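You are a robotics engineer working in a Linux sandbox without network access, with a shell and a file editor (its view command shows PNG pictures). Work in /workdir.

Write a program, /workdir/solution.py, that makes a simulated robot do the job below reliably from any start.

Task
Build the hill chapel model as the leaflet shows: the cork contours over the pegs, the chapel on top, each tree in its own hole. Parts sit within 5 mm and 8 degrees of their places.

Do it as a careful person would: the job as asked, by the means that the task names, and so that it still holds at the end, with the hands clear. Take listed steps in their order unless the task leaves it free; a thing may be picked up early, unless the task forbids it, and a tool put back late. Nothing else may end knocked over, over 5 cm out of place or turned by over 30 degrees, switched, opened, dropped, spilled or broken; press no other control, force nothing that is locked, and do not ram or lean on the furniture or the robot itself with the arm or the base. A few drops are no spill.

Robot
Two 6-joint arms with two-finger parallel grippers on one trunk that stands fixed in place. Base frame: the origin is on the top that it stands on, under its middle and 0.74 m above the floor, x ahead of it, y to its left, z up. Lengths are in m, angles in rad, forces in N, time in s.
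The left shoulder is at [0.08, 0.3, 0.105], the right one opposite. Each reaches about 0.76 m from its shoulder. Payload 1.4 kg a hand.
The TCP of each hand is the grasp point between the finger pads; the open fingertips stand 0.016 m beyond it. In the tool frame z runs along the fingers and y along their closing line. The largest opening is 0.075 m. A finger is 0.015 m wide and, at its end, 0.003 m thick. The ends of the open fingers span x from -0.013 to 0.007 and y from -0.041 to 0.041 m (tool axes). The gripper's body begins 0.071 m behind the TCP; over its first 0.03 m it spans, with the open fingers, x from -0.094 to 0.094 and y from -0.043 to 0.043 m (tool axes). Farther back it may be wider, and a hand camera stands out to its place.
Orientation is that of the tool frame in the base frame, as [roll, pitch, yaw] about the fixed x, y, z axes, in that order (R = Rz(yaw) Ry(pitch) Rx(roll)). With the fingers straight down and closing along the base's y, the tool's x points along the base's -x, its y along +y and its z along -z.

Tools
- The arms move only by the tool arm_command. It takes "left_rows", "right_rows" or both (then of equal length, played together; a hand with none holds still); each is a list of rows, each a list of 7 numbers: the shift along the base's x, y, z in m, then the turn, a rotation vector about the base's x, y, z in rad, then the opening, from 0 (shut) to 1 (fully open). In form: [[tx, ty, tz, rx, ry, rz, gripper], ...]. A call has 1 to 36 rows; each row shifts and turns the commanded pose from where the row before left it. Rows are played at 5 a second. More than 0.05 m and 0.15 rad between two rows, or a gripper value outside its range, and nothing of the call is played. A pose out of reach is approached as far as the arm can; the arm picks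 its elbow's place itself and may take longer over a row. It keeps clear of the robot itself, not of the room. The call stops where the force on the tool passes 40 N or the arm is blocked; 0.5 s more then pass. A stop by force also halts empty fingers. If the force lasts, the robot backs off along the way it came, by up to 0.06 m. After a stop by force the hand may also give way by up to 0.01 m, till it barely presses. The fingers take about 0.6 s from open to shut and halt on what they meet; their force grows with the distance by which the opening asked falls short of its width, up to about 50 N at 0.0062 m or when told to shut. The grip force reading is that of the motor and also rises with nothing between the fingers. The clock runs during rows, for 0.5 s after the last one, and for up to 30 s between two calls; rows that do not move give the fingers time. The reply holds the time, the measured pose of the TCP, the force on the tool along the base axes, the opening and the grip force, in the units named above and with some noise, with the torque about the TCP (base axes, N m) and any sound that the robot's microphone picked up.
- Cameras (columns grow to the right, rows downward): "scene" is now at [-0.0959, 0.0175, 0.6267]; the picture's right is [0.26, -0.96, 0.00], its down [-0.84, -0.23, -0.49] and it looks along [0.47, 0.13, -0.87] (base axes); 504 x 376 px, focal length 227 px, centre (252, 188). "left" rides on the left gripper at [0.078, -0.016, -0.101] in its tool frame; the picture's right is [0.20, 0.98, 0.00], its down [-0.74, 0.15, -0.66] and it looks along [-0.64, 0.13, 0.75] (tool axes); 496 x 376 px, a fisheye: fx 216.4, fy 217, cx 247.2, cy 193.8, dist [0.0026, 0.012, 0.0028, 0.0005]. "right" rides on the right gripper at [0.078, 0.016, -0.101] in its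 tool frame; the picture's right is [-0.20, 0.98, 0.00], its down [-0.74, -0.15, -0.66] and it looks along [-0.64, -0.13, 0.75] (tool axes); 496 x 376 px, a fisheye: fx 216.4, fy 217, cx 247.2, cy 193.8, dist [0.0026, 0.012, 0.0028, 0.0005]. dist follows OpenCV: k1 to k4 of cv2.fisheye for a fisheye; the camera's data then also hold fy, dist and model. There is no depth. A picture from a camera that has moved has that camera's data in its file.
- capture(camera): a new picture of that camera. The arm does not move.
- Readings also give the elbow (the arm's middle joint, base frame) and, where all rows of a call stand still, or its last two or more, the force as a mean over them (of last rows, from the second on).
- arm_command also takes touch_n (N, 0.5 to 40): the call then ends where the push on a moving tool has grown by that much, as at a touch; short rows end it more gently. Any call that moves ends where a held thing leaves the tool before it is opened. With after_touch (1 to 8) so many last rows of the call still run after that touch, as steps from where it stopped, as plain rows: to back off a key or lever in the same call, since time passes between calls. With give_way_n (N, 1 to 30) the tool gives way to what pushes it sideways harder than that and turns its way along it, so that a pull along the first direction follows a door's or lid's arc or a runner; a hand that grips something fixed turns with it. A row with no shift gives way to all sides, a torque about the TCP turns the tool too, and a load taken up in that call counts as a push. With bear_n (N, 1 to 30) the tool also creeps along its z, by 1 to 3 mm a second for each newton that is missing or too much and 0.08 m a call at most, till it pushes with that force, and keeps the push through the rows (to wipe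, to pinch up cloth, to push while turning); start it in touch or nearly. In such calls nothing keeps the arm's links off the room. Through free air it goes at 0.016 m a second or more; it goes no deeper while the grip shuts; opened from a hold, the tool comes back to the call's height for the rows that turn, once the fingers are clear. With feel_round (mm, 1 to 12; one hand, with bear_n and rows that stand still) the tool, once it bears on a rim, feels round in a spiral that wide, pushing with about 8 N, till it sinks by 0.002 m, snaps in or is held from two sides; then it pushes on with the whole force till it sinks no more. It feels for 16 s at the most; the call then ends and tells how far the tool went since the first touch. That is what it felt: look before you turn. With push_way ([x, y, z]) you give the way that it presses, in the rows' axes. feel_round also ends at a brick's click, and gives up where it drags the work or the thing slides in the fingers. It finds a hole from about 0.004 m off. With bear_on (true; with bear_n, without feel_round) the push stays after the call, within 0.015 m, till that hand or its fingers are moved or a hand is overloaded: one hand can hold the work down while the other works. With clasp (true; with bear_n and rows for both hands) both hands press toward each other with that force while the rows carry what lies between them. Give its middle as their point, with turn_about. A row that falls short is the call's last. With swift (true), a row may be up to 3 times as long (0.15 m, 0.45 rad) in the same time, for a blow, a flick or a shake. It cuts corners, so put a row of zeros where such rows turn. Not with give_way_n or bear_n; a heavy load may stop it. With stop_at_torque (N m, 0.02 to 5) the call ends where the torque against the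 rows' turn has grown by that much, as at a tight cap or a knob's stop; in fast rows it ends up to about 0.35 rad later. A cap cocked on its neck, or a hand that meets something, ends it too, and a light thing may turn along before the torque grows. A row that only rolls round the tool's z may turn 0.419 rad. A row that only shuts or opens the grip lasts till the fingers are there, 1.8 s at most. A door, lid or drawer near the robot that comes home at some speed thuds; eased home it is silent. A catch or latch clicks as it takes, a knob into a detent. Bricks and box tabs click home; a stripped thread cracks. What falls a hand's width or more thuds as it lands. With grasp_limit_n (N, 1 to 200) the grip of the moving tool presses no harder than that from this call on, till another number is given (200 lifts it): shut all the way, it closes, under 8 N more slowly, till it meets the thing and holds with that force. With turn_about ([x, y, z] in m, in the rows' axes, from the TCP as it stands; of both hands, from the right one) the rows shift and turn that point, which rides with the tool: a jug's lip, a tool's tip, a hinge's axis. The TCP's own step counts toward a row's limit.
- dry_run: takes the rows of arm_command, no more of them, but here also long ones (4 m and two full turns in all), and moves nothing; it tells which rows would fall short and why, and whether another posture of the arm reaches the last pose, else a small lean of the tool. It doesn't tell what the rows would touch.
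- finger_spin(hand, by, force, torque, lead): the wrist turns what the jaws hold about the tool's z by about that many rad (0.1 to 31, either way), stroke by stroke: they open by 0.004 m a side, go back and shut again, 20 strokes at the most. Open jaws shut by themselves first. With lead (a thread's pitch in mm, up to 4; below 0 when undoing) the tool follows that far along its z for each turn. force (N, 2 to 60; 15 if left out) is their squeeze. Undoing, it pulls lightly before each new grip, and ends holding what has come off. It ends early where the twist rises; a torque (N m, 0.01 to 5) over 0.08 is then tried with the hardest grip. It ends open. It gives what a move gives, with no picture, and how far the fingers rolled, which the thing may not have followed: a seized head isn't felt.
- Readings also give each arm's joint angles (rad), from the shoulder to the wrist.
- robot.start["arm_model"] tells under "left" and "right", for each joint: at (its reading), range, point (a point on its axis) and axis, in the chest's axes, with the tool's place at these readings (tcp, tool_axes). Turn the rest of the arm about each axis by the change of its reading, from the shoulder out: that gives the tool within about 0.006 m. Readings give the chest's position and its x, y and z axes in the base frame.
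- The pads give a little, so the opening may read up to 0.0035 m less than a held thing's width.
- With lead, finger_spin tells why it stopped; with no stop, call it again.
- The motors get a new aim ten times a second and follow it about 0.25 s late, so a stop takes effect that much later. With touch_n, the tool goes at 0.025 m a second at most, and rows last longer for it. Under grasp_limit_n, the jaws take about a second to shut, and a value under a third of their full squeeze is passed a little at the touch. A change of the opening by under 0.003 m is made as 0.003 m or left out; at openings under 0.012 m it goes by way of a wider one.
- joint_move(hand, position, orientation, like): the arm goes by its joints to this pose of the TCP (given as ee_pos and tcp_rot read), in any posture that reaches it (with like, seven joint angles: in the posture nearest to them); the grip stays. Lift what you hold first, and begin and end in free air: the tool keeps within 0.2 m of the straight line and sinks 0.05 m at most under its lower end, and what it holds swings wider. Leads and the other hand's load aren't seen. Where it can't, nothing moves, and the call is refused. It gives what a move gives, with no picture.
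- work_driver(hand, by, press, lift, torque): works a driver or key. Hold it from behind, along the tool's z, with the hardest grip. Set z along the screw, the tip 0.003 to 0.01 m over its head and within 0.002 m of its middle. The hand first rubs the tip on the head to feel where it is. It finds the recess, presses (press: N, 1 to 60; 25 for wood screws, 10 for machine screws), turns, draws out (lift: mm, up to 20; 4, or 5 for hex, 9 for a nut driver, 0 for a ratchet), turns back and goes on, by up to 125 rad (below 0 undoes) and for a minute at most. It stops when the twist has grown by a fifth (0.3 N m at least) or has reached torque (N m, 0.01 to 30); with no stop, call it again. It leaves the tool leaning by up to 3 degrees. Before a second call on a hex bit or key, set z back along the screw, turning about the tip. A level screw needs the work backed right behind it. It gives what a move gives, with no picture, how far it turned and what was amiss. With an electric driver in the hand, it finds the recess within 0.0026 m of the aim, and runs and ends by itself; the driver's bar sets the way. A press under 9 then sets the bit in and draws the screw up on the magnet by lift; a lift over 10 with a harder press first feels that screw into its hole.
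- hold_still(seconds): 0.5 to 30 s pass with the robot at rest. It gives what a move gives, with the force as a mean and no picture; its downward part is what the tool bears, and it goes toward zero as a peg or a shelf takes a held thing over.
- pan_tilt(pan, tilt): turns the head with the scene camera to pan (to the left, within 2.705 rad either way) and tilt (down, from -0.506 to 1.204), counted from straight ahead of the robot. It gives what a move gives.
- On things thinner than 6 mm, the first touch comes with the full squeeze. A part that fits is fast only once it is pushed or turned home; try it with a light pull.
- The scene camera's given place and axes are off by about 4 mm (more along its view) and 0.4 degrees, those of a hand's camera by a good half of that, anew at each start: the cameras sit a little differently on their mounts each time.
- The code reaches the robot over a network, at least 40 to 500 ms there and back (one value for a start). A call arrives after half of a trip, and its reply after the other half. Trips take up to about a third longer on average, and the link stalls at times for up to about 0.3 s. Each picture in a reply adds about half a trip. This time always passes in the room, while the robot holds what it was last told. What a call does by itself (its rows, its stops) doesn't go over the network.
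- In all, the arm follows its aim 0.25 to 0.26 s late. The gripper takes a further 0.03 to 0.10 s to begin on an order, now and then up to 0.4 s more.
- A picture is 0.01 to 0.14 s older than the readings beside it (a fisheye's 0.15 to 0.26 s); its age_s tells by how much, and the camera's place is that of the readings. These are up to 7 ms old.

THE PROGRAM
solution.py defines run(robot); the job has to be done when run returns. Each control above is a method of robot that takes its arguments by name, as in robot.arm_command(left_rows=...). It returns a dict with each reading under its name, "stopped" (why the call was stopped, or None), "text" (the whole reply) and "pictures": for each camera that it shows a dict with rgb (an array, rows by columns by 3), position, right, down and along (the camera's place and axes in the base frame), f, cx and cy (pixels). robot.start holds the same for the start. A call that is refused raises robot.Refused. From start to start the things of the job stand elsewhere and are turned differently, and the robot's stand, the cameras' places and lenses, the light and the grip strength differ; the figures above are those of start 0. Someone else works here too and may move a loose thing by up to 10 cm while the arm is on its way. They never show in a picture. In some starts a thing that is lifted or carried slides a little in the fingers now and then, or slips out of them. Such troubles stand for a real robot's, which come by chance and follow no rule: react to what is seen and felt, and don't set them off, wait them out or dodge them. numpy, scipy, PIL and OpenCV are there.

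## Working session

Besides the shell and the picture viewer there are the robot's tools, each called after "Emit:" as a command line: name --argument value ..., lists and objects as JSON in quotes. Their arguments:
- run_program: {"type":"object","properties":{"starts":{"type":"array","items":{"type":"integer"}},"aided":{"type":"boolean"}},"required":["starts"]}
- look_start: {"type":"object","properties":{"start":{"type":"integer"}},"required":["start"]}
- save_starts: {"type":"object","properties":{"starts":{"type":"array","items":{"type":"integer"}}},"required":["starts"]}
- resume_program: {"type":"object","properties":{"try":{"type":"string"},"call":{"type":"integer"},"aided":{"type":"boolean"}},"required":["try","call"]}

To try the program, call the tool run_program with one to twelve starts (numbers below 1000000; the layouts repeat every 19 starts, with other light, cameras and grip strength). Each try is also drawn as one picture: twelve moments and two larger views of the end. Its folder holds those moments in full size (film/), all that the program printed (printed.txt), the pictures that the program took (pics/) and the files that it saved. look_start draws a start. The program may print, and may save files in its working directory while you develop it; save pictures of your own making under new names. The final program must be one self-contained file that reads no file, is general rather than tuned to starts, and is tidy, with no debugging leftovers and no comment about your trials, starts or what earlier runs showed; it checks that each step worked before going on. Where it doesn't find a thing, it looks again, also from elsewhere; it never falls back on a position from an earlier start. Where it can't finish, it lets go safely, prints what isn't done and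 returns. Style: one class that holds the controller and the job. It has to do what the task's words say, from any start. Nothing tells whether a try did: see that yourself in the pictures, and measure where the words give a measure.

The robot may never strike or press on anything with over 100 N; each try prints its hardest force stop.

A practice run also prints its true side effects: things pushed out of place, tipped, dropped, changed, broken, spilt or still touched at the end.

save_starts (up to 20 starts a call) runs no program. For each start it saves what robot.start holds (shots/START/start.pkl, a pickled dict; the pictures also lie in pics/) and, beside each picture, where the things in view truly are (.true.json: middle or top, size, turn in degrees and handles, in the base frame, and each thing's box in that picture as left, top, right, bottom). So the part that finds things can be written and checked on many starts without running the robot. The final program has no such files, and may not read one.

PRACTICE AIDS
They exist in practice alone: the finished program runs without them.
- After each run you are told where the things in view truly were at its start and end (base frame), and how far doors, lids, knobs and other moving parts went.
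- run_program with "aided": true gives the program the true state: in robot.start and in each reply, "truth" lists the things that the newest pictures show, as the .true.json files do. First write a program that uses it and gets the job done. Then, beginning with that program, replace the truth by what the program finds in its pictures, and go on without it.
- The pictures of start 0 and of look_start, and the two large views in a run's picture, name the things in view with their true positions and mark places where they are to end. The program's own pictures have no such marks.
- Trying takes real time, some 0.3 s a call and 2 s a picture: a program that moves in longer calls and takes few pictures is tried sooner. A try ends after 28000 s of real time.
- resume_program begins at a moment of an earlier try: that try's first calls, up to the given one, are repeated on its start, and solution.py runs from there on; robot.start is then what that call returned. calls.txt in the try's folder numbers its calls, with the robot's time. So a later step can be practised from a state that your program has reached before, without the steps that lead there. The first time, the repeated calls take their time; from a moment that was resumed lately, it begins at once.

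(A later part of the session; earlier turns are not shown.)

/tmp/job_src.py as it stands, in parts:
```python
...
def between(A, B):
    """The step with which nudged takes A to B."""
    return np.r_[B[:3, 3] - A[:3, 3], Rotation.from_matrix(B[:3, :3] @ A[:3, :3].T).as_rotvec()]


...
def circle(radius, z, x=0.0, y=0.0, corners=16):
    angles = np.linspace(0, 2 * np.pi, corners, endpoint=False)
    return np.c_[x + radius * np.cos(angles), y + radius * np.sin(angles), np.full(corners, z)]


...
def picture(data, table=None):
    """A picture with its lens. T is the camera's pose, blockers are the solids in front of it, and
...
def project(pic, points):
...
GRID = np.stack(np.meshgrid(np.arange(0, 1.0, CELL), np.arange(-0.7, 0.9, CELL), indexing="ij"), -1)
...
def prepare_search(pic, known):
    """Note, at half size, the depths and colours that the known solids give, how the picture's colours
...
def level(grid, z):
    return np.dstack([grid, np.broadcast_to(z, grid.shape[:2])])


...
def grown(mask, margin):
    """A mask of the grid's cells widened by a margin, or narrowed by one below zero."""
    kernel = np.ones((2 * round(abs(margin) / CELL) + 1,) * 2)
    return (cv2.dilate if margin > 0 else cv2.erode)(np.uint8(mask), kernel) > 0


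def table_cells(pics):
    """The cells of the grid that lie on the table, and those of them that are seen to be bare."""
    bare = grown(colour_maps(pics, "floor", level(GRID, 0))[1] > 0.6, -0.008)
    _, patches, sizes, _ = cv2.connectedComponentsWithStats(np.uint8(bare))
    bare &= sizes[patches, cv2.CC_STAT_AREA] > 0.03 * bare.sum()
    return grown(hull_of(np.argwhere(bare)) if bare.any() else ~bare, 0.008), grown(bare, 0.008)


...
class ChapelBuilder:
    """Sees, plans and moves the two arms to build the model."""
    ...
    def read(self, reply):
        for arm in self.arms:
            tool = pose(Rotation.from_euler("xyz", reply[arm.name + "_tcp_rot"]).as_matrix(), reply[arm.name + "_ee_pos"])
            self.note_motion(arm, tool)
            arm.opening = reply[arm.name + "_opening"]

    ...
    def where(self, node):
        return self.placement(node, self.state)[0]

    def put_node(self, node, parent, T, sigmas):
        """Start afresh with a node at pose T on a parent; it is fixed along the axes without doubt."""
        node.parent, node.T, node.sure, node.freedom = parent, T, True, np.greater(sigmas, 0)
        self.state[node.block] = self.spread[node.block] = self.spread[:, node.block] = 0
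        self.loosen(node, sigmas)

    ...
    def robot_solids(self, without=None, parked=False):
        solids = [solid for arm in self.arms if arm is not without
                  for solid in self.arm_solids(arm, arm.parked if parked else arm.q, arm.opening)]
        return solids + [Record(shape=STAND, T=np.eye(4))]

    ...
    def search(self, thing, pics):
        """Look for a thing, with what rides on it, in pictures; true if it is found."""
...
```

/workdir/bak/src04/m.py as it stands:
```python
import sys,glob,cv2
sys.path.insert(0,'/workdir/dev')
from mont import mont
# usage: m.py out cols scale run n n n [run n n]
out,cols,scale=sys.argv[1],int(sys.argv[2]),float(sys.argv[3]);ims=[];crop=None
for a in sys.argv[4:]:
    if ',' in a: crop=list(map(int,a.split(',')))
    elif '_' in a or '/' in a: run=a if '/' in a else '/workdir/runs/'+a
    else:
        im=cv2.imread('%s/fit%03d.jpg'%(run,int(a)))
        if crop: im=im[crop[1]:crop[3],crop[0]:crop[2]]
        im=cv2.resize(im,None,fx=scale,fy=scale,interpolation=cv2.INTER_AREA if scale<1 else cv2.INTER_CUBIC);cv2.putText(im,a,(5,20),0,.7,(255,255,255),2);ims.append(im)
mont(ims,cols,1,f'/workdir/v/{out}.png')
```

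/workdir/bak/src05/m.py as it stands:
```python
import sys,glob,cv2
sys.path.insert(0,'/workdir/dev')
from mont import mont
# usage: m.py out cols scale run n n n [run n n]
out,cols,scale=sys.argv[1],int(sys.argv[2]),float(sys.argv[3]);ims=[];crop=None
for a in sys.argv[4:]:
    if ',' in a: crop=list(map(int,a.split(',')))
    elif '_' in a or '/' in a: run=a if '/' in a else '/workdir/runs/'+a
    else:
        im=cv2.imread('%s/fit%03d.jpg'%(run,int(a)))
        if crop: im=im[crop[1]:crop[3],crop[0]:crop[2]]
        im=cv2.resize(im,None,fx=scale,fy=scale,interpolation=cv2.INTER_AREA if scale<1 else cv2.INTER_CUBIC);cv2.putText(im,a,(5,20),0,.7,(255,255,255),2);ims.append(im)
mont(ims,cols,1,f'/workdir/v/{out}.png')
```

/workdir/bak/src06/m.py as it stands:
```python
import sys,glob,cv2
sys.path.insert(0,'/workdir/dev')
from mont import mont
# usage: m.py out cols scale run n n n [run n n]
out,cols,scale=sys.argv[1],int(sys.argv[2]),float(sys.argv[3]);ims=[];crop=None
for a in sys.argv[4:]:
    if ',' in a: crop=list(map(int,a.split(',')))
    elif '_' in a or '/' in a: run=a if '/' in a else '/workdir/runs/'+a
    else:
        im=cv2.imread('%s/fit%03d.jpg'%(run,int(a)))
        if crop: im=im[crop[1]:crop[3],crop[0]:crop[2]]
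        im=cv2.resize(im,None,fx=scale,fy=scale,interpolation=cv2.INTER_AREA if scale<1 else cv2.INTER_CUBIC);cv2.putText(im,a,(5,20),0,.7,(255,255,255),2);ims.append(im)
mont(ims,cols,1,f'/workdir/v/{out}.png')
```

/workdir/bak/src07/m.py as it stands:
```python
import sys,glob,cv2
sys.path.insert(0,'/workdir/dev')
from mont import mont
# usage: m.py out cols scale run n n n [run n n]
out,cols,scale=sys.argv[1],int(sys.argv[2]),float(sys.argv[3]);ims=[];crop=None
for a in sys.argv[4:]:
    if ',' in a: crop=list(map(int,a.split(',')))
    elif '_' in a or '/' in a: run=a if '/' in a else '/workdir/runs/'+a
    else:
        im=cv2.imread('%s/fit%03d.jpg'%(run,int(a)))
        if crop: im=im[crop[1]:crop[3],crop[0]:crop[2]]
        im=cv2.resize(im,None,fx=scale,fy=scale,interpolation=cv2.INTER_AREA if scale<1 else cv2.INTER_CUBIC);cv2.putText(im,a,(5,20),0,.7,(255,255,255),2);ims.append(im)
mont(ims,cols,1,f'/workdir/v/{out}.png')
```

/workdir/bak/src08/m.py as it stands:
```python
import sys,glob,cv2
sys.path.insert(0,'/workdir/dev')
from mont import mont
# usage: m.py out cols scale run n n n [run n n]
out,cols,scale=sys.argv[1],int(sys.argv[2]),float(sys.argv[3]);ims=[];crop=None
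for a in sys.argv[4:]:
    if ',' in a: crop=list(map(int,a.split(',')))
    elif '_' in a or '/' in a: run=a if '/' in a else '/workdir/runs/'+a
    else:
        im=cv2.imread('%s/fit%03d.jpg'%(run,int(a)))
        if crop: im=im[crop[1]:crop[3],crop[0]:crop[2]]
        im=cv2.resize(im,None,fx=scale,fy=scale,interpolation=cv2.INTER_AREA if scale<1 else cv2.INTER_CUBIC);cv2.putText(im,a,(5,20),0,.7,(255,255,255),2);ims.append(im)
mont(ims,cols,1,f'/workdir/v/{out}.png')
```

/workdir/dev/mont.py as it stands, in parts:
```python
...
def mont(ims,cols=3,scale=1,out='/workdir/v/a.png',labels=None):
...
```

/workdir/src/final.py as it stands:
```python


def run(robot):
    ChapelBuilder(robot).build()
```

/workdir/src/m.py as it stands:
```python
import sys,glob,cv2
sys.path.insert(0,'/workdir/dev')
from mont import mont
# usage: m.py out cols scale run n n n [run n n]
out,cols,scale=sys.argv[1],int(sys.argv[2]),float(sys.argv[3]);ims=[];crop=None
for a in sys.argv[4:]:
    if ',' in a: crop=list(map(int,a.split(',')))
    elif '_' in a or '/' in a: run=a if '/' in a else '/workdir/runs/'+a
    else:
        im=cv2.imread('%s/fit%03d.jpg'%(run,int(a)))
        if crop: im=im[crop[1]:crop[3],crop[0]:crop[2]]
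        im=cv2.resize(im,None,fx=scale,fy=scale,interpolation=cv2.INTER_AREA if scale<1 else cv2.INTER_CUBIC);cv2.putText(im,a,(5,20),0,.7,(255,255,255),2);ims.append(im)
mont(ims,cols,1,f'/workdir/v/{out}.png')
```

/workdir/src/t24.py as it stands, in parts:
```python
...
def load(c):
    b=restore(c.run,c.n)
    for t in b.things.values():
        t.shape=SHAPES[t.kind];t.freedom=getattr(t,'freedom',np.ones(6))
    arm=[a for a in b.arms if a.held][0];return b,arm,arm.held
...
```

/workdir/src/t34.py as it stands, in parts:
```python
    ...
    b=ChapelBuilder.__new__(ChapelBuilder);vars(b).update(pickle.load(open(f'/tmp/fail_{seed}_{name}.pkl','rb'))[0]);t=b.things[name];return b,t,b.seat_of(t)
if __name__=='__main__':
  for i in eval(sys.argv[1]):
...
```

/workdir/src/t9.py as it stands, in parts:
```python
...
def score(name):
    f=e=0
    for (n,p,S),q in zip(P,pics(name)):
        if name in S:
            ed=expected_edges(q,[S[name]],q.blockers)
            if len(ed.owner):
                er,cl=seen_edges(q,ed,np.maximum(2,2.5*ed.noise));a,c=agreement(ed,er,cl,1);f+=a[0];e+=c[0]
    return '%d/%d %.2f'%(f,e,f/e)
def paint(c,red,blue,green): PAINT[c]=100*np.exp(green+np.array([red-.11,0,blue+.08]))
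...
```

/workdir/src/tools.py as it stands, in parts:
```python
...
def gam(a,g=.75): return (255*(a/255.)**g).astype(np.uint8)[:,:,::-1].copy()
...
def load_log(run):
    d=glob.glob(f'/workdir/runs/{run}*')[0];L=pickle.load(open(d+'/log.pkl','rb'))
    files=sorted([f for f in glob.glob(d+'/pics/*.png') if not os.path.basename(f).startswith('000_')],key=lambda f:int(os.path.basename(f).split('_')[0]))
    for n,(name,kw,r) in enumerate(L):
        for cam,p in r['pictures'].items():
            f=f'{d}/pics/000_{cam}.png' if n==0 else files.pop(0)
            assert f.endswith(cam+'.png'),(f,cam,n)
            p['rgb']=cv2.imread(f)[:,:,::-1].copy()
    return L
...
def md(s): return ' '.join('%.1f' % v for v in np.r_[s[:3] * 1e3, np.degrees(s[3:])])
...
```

```bash
cd /workdir/src; export OMP_NUM_THREADS=1; sed -n 1,17p ../runs/027_start172/log.txt | cut -c1-170; python3 m.py c50 2 0.8 027_start172 3 5 9 17; grep -l 'LOST' ../runs/02[3-7]*/log.txt | wc -l; for f in ../runs/02[3-7]*/log.txt; do awk -v f=$f '$1<=9 && /look/ && NF>4 {print f, $0}' $f; done | cut -c9-150; grep -h 'search.*False' ../runs/02[3-7]*/log.txt | awk '$1<=9' | cut -c1-60 | sort | uniq -c
```

```text
  0     0 survey
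  3     6   search baseboard 446.9 -60.0 0.0 0.0 0.0 3.2  [1 1 0 0 0 1] 1s
  3     6   search leaflet 575.5 246.4 0.0 0.0 0.0 -20.7  [1 1 0 0 0 1] 1s
  3     6   search largest 198.7 -6.2 0.0 0.0 0.0 -17.0  [1 1 0 0 0 1] 1s
  3     6   search large 833.9 -82.3 0.0 -0.0 -0.0 -161.4  [1 1 0 0 0 1] 1s
  3     6   search medium 177.3 -191.4 0.0 0.0 0.0 1.9  [1 1 0 0 0 1] 1s
  3     6   search small 746.9 -230.7 0.0 0.0 0.0 3.0  [1 1 0 0 0 1] 1s
  3     6   search smallest 229.5 -309.1 0.0 0.0 0.0 1.9  [1 1 0 0 0 1] 1s
  3     6   search rack 460.9 -231.4 0.0 0.0 0.0 0.4  [1 1 0 0 0 1] 2s
  3     6   look 0.83 largest 34/94 large 22/38
  4    17   travel right True [27.7 31.1 45.3 83.5  0.  -0. ] err [ -4.7   1.8 -10.8  14.    6.5   0.1]
  5    17   look 0.86 large 23/99
  6    20   travel right True [  1.   15.5  76.7  76.2  16.4 -53.3] err [-0.9  4.1 -8.2 -0.9 -6.5  2.2]
  7    20   look 0.78 largest 34/144 large 22/59
  8    25   travel right True [ 18.1  15.1  77.3  75.8 -15.7  50.1] err [-0.1 -5.1 10.5 -5.3  4.6 -9.2]
  9    25   look 0.89 large 37/125
  9    25   search tower 444.3 -302.6 0.0 0.0 0.0 -4.1  [1 1 0 0 0 1] 2s
24
023_start111/log.txt   5    18   look 0.87 leaflet 49/85
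024_start113/log.txt   5    19   look 0.85 leaflet 30/93
024_start113/log.txt   7    23   look 0.89 leaflet 31/92
025_start125/log.txt   7    21   look 0.95 small 28/48
027_start150/log.txt   9    29   look 0.87 spruce 1 17/32
027_start172/log.txt   3     6   look 0.83 largest 34/94 large 22/38
027_start172/log.txt   5    17   look 0.86 large 23/99
027_start172/log.txt   7    20   look 0.78 largest 34/144 large 22/59
027_start172/log.txt   9    25   look 0.89 large 37/125
      1   3     6   search leaflet False False False 1s
```

View /workdir/v/c50.png

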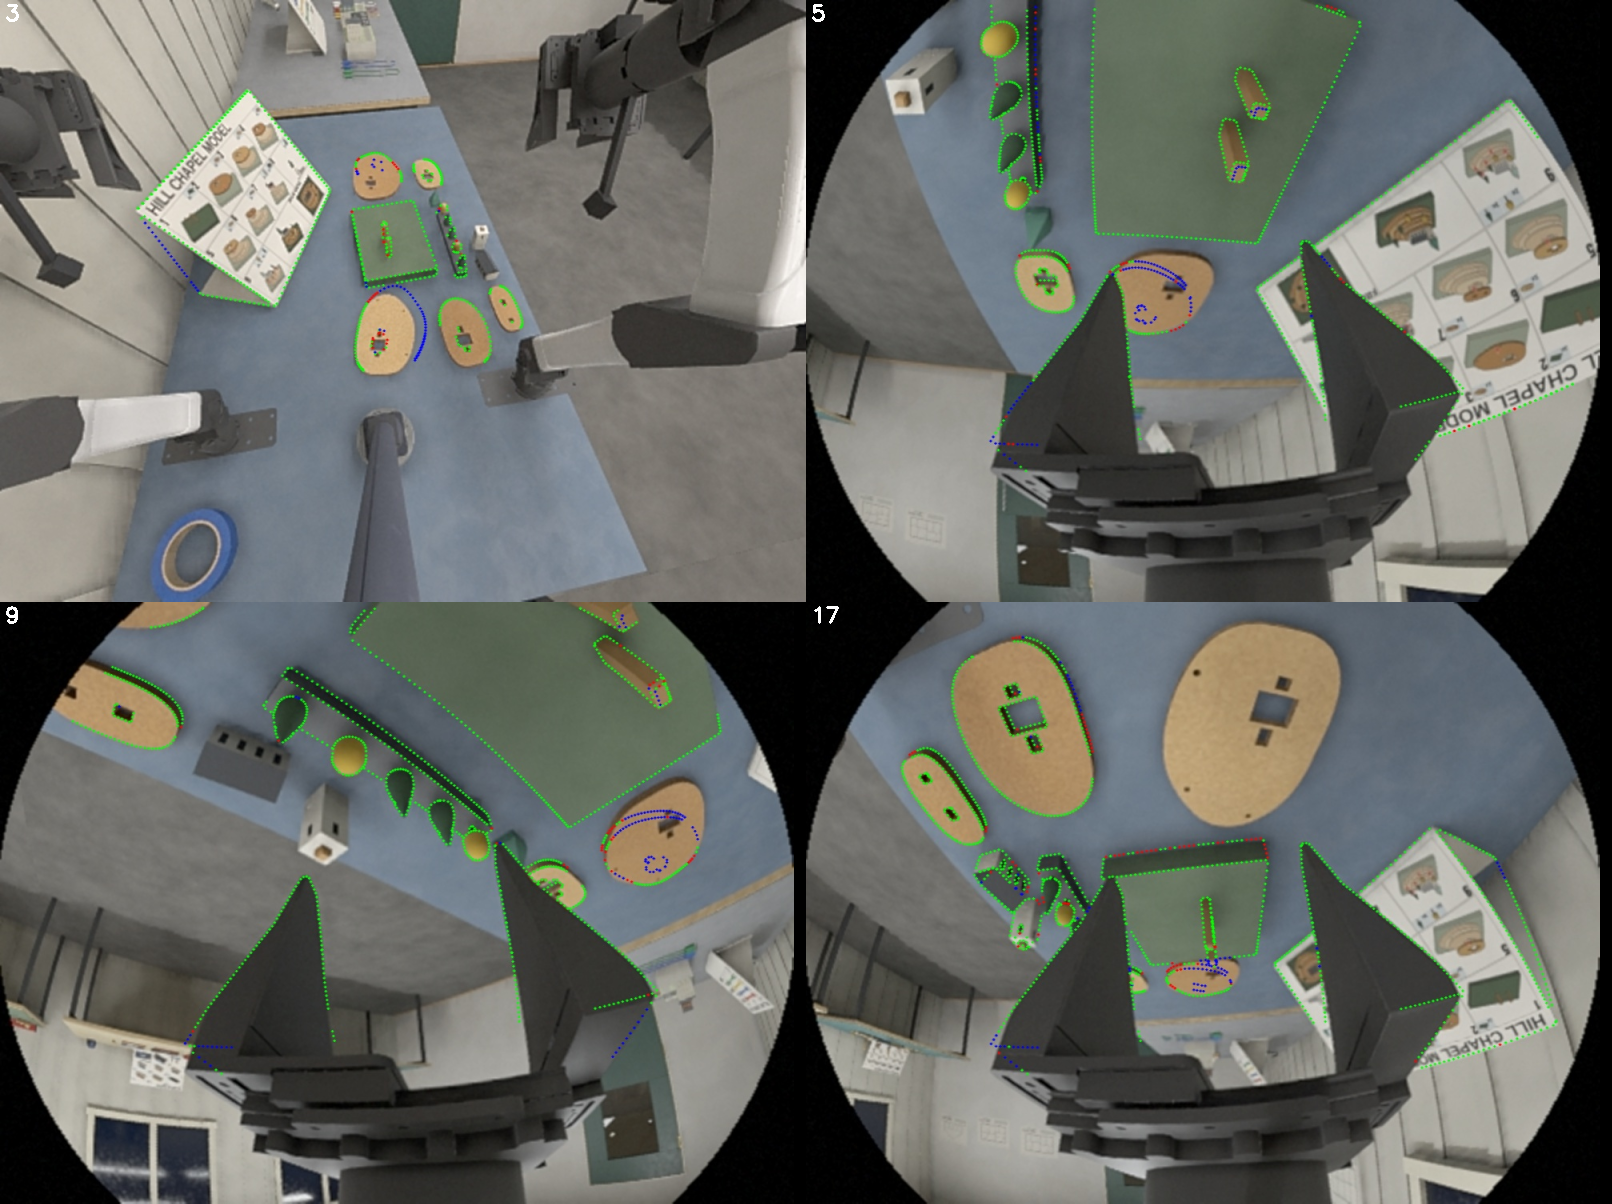

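```bash
cd /workdir/src; export OMP_NUM_THREADS=1; cat > t72.py <<'EOF'
from tools import *
import tools
def first_pics(run):
    d=f'/workdir/runs/{run}';L=pickle.load(open(d+'/log.pkl','rb'))[:4]
    L[0][2]['pictures']['scene']['rgb']=cv2.imread(d+'/pics/000_scene.png')[:,:,::-1].copy()
    f=sorted(f for f in glob.glob(d+'/pics/*scene.png') if not os.path.basename(f).startswith('000_'))[0]
    L[3][2]['pictures']['scene']['rgb']=cv2.imread(f)[:,:,::-1].copy()
    b=ChapelBuilder(Record(start=L[0][2]))
    def scene(data):
        pic=picture(data);pic.blockers=b.robot_solids();prepare_search(pic,pic.blockers);return pic
    pics=[scene(L[0][2]['pictures']['scene'])]
    b.read(L[1][2]);b.read(L[2][2]);pics.append(scene(L[3][2]['pictures']['scene']))
    b.table,b.bare=table_cells(pics)
    for name,slot in b.slots.items(): b.put_node(b.things[name],b.rack,slot.T,[0.0005,0.0005,0.0005,0.02,0.02,0])
    return b,pics,L
if __name__=='__main__':
    b,pics,L=first_pics(sys.argv[1])
    for n in ('baseboard','leaflet'): b.search(b.things[n],pics)
    fa=tools.fit_alone
    def spy(body,T,s,pics):
        r=fa(body,T,s,pics);print(md(between(np.eye(4),T)),'->',md(between(np.eye(4),r[0])),'%d/%d %.2f'%(r[1],r[2],r[1]/(r[2]+8)));return r
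    tools.fit_alone=spy
    b.search(b.things['largest'],pics)
    print(md(between(np.eye(4),b.where(b.things['largest']))))
    ims=[]
    for p in pics:
        im=gam(p.rgb);u=project(p,level(GRID,0)[b.table&~grown(b.table,-.004)]).astype(int)
        for x,y in u: cv2.circle(im,(int(x),int(y)),0,(0,0,255))
        ims.append(im)
    mont(ims,2,1.5,'/workdir/v/c51.png')
EOF
python3 t72.py 027_start172
```

```text
192.0 0.0 0.0 0.0 0.0 -10.0 -> 198.7 -6.2 0.0 0.0 0.0 -17.0 95/188 0.48
256.0 -44.0 0.0 0.0 0.0 170.0 -> 265.8 -43.2 0.0 0.0 0.0 168.1 86/230 0.36
152.0 -148.0 0.0 0.0 0.0 -20.0 -> 148.6 -135.0 0.0 0.0 0.0 -26.2 64/212 0.29
200.0 16.0 0.0 0.0 0.0 -40.0 -> 186.2 25.6 0.0 0.0 0.0 -25.4 79/164 0.46
240.0 -68.0 0.0 0.0 0.0 140.0 -> 261.4 -92.4 0.0 0.0 0.0 130.5 42/126 0.31
188.0 -12.0 0.0 0.0 0.0 20.0 -> 201.6 3.3 0.0 0.0 0.0 6.8 92/190 0.46
264.0 -32.0 0.0 -0.0 -0.0 -160.0 -> 252.5 -34.3 0.0 -0.0 -0.0 -173.9 65/212 0.30
172.0 -172.0 0.0 0.0 0.0 10.0 -> 170.7 -163.3 0.0 0.0 0.0 18.1 58/134 0.41
198.7 -6.2 0.0 0.0 0.0 -17.0 -> 199.5 -6.1 0.0 0.0 0.0 -17.5 93/188 0.47
266.7 -72.0 0.0 0.0 0.0 163.0 -> 255.2 -73.3 0.0 0.0 0.0 144.8 44/172 0.24
201.6 3.3 0.0 0.0 0.0 6.8 -> 201.6 3.4 0.0 0.0 0.0 6.6 92/190 0.46
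290.3 -29.5 0.0 -0.0 -0.0 -173.2 -> 305.4 -13.6 0.0 -0.0 -0.0 -160.1 56/172 0.31
186.2 25.6 0.0 0.0 0.0 -25.4 -> 185.8 25.4 0.0 0.0 0.0 -24.8 78/164 0.45
243.9 -49.3 0.0 0.0 0.0 154.6 -> 247.8 -44.0 0.0 0.0 0.0 160.3 70/230 0.29
198.7 -6.2 0.0 0.0 0.0 -17.0
```

View /workdir/v/c51.png

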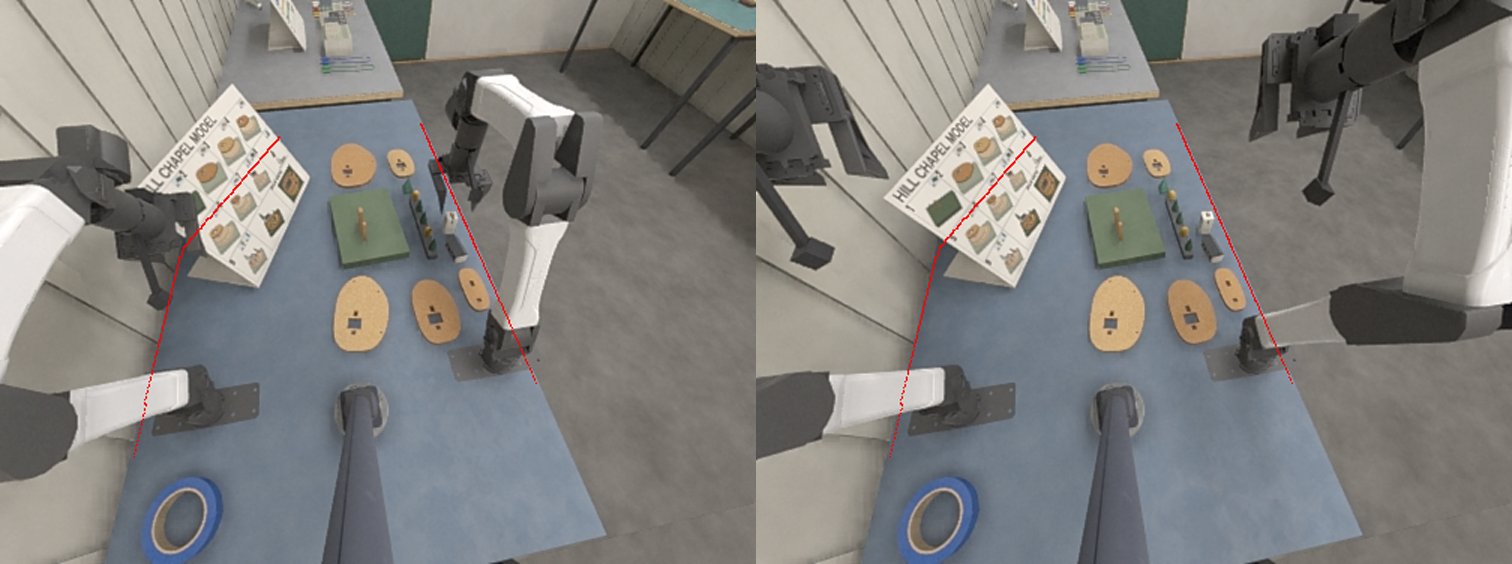

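```bash
cd /workdir/src; ls; wc -l [a-f]_*.py final.py; cat mkfinal.sh mk.sh; cat t72.py
```

```text
a_geom.py
b_see.py
c_parts.py
d_class.py
dbg.py
e_move.py
e_plan.py
ed.py
ev.py
f_job.py
final.py
m.py
mk.sh
mkfinal.sh
t1.py
t10.py
t11.py
t12.py
t13.py
t14.py
t15.py
t16.py
t17.py
t18.py
t19.py
t2.py
t20.py
t21.py
t22.py
t23.py
t24.py
t25.py
t26.py
t27.py
t28.py
t29.py
t3.py
t30.py
t31.py
t32.py
t33.py
t34.py
t35.py
t36.py
t37.py
t38.py
t39.py
t4.py
t40.py
t41.py
t42.py
t43.py
t44.py
t45.py
t46.py
t47.py
t48.py
t49.py
t5.py
t50.py
t51.py
t52.py
t53.py
t54.py
t55.py
t56.py
t57.py
t58.py
t59.py
t6.py
t60.py
t61.py
t62.py
t63.py
t64.py
t65.py
t66.py
t67.py
t68.py
t69.py
t7.py
t70.py
t71.py
t72.py
t8.py
t9.py
t_fake.py
t_scene.py
tools.py
x1.py
x2.py
x3.py
x4.py
x5.py
x6.py
x7.py
x8.py
   315 a_geom.py
   390 b_see.py
   149 c_parts.py
   271 d_class.py
   168 e_move.py
   271 e_plan.py
   384 f_job.py
     4 final.py
  1952 total
#!/bin/bash
cd /workdir/src; cat [a-f]_*.py final.py > /workdir/solution.py; python3 -m py_compile /workdir/solution.py
#!/bin/bash
cd /workdir/src; cat [a-f]_*.py dbg.py $1 > /workdir/solution.py; python3 -m py_compile /workdir/solution.py
from tools import *
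import tools
def first_pics(run):
    d=f'/workdir/runs/{run}';L=pickle.load(open(d+'/log.pkl','rb'))[:4]
    L[0][2]['pictures']['scene']['rgb']=cv2.imread(d+'/pics/000_scene.png')[:,:,::-1].copy()
    f=sorted(f for f in glob.glob(d+'/pics/*scene.png') if not os.path.basename(f).startswith('000_'))[0]
    L[3][2]['pictures']['scene']['rgb']=cv2.imread(f)[:,:,::-1].copy()
    b=ChapelBuilder(Record(start=L[0][2]))
    def scene(data):
        pic=picture(data);pic.blockers=b.robot_solids();prepare_search(pic,pic.blockers);return pic
    pics=[scene(L[0][2]['pictures']['scene'])]
    b.read(L[1][2]);b.read(L[2][2]);pics.append(scene(L[3][2]['pictures']['scene']))
    b.table,b.bare=table_cells(pics)
    for name,slot in b.slots.items(): b.put_node(b.things[name],b.rack,slot.T,[0.0005,0.0005,0.0005,0.02,0.02,0])
    return b,pics,L
if __name__=='__main__':
    b,pics,L=first_pics(sys.argv[1])
    for n in ('baseboard','leaflet'): b.search(b.things[n],pics)
    fa=tools.fit_alone
    def spy(body,T,s,pics):
        r=fa(body,T,s,pics);print(md(between(np.eye(4),T)),'->',md(between(np.eye(4),r[0])),'%d/%d %.2f'%(r[1],r[2],r[1]/(r[2]+8)));return r
    tools.fit_alone=spy
    b.search(b.things['largest'],pics)
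    print(md(between(np.eye(4),b.where(b.things['largest']))))
    ims=[]
    for p in pics:
        im=gam(p.rgb);u=project(p,level(GRID,0)[b.table&~grown(b.table,-.004)]).astype(int)
        for x,y in u: cv2.circle(im,(int(x),int(y)),0,(0,0,255))
        ims.append(im)
    mont(ims,2,1.5,'/workdir/v/c51.png')
```

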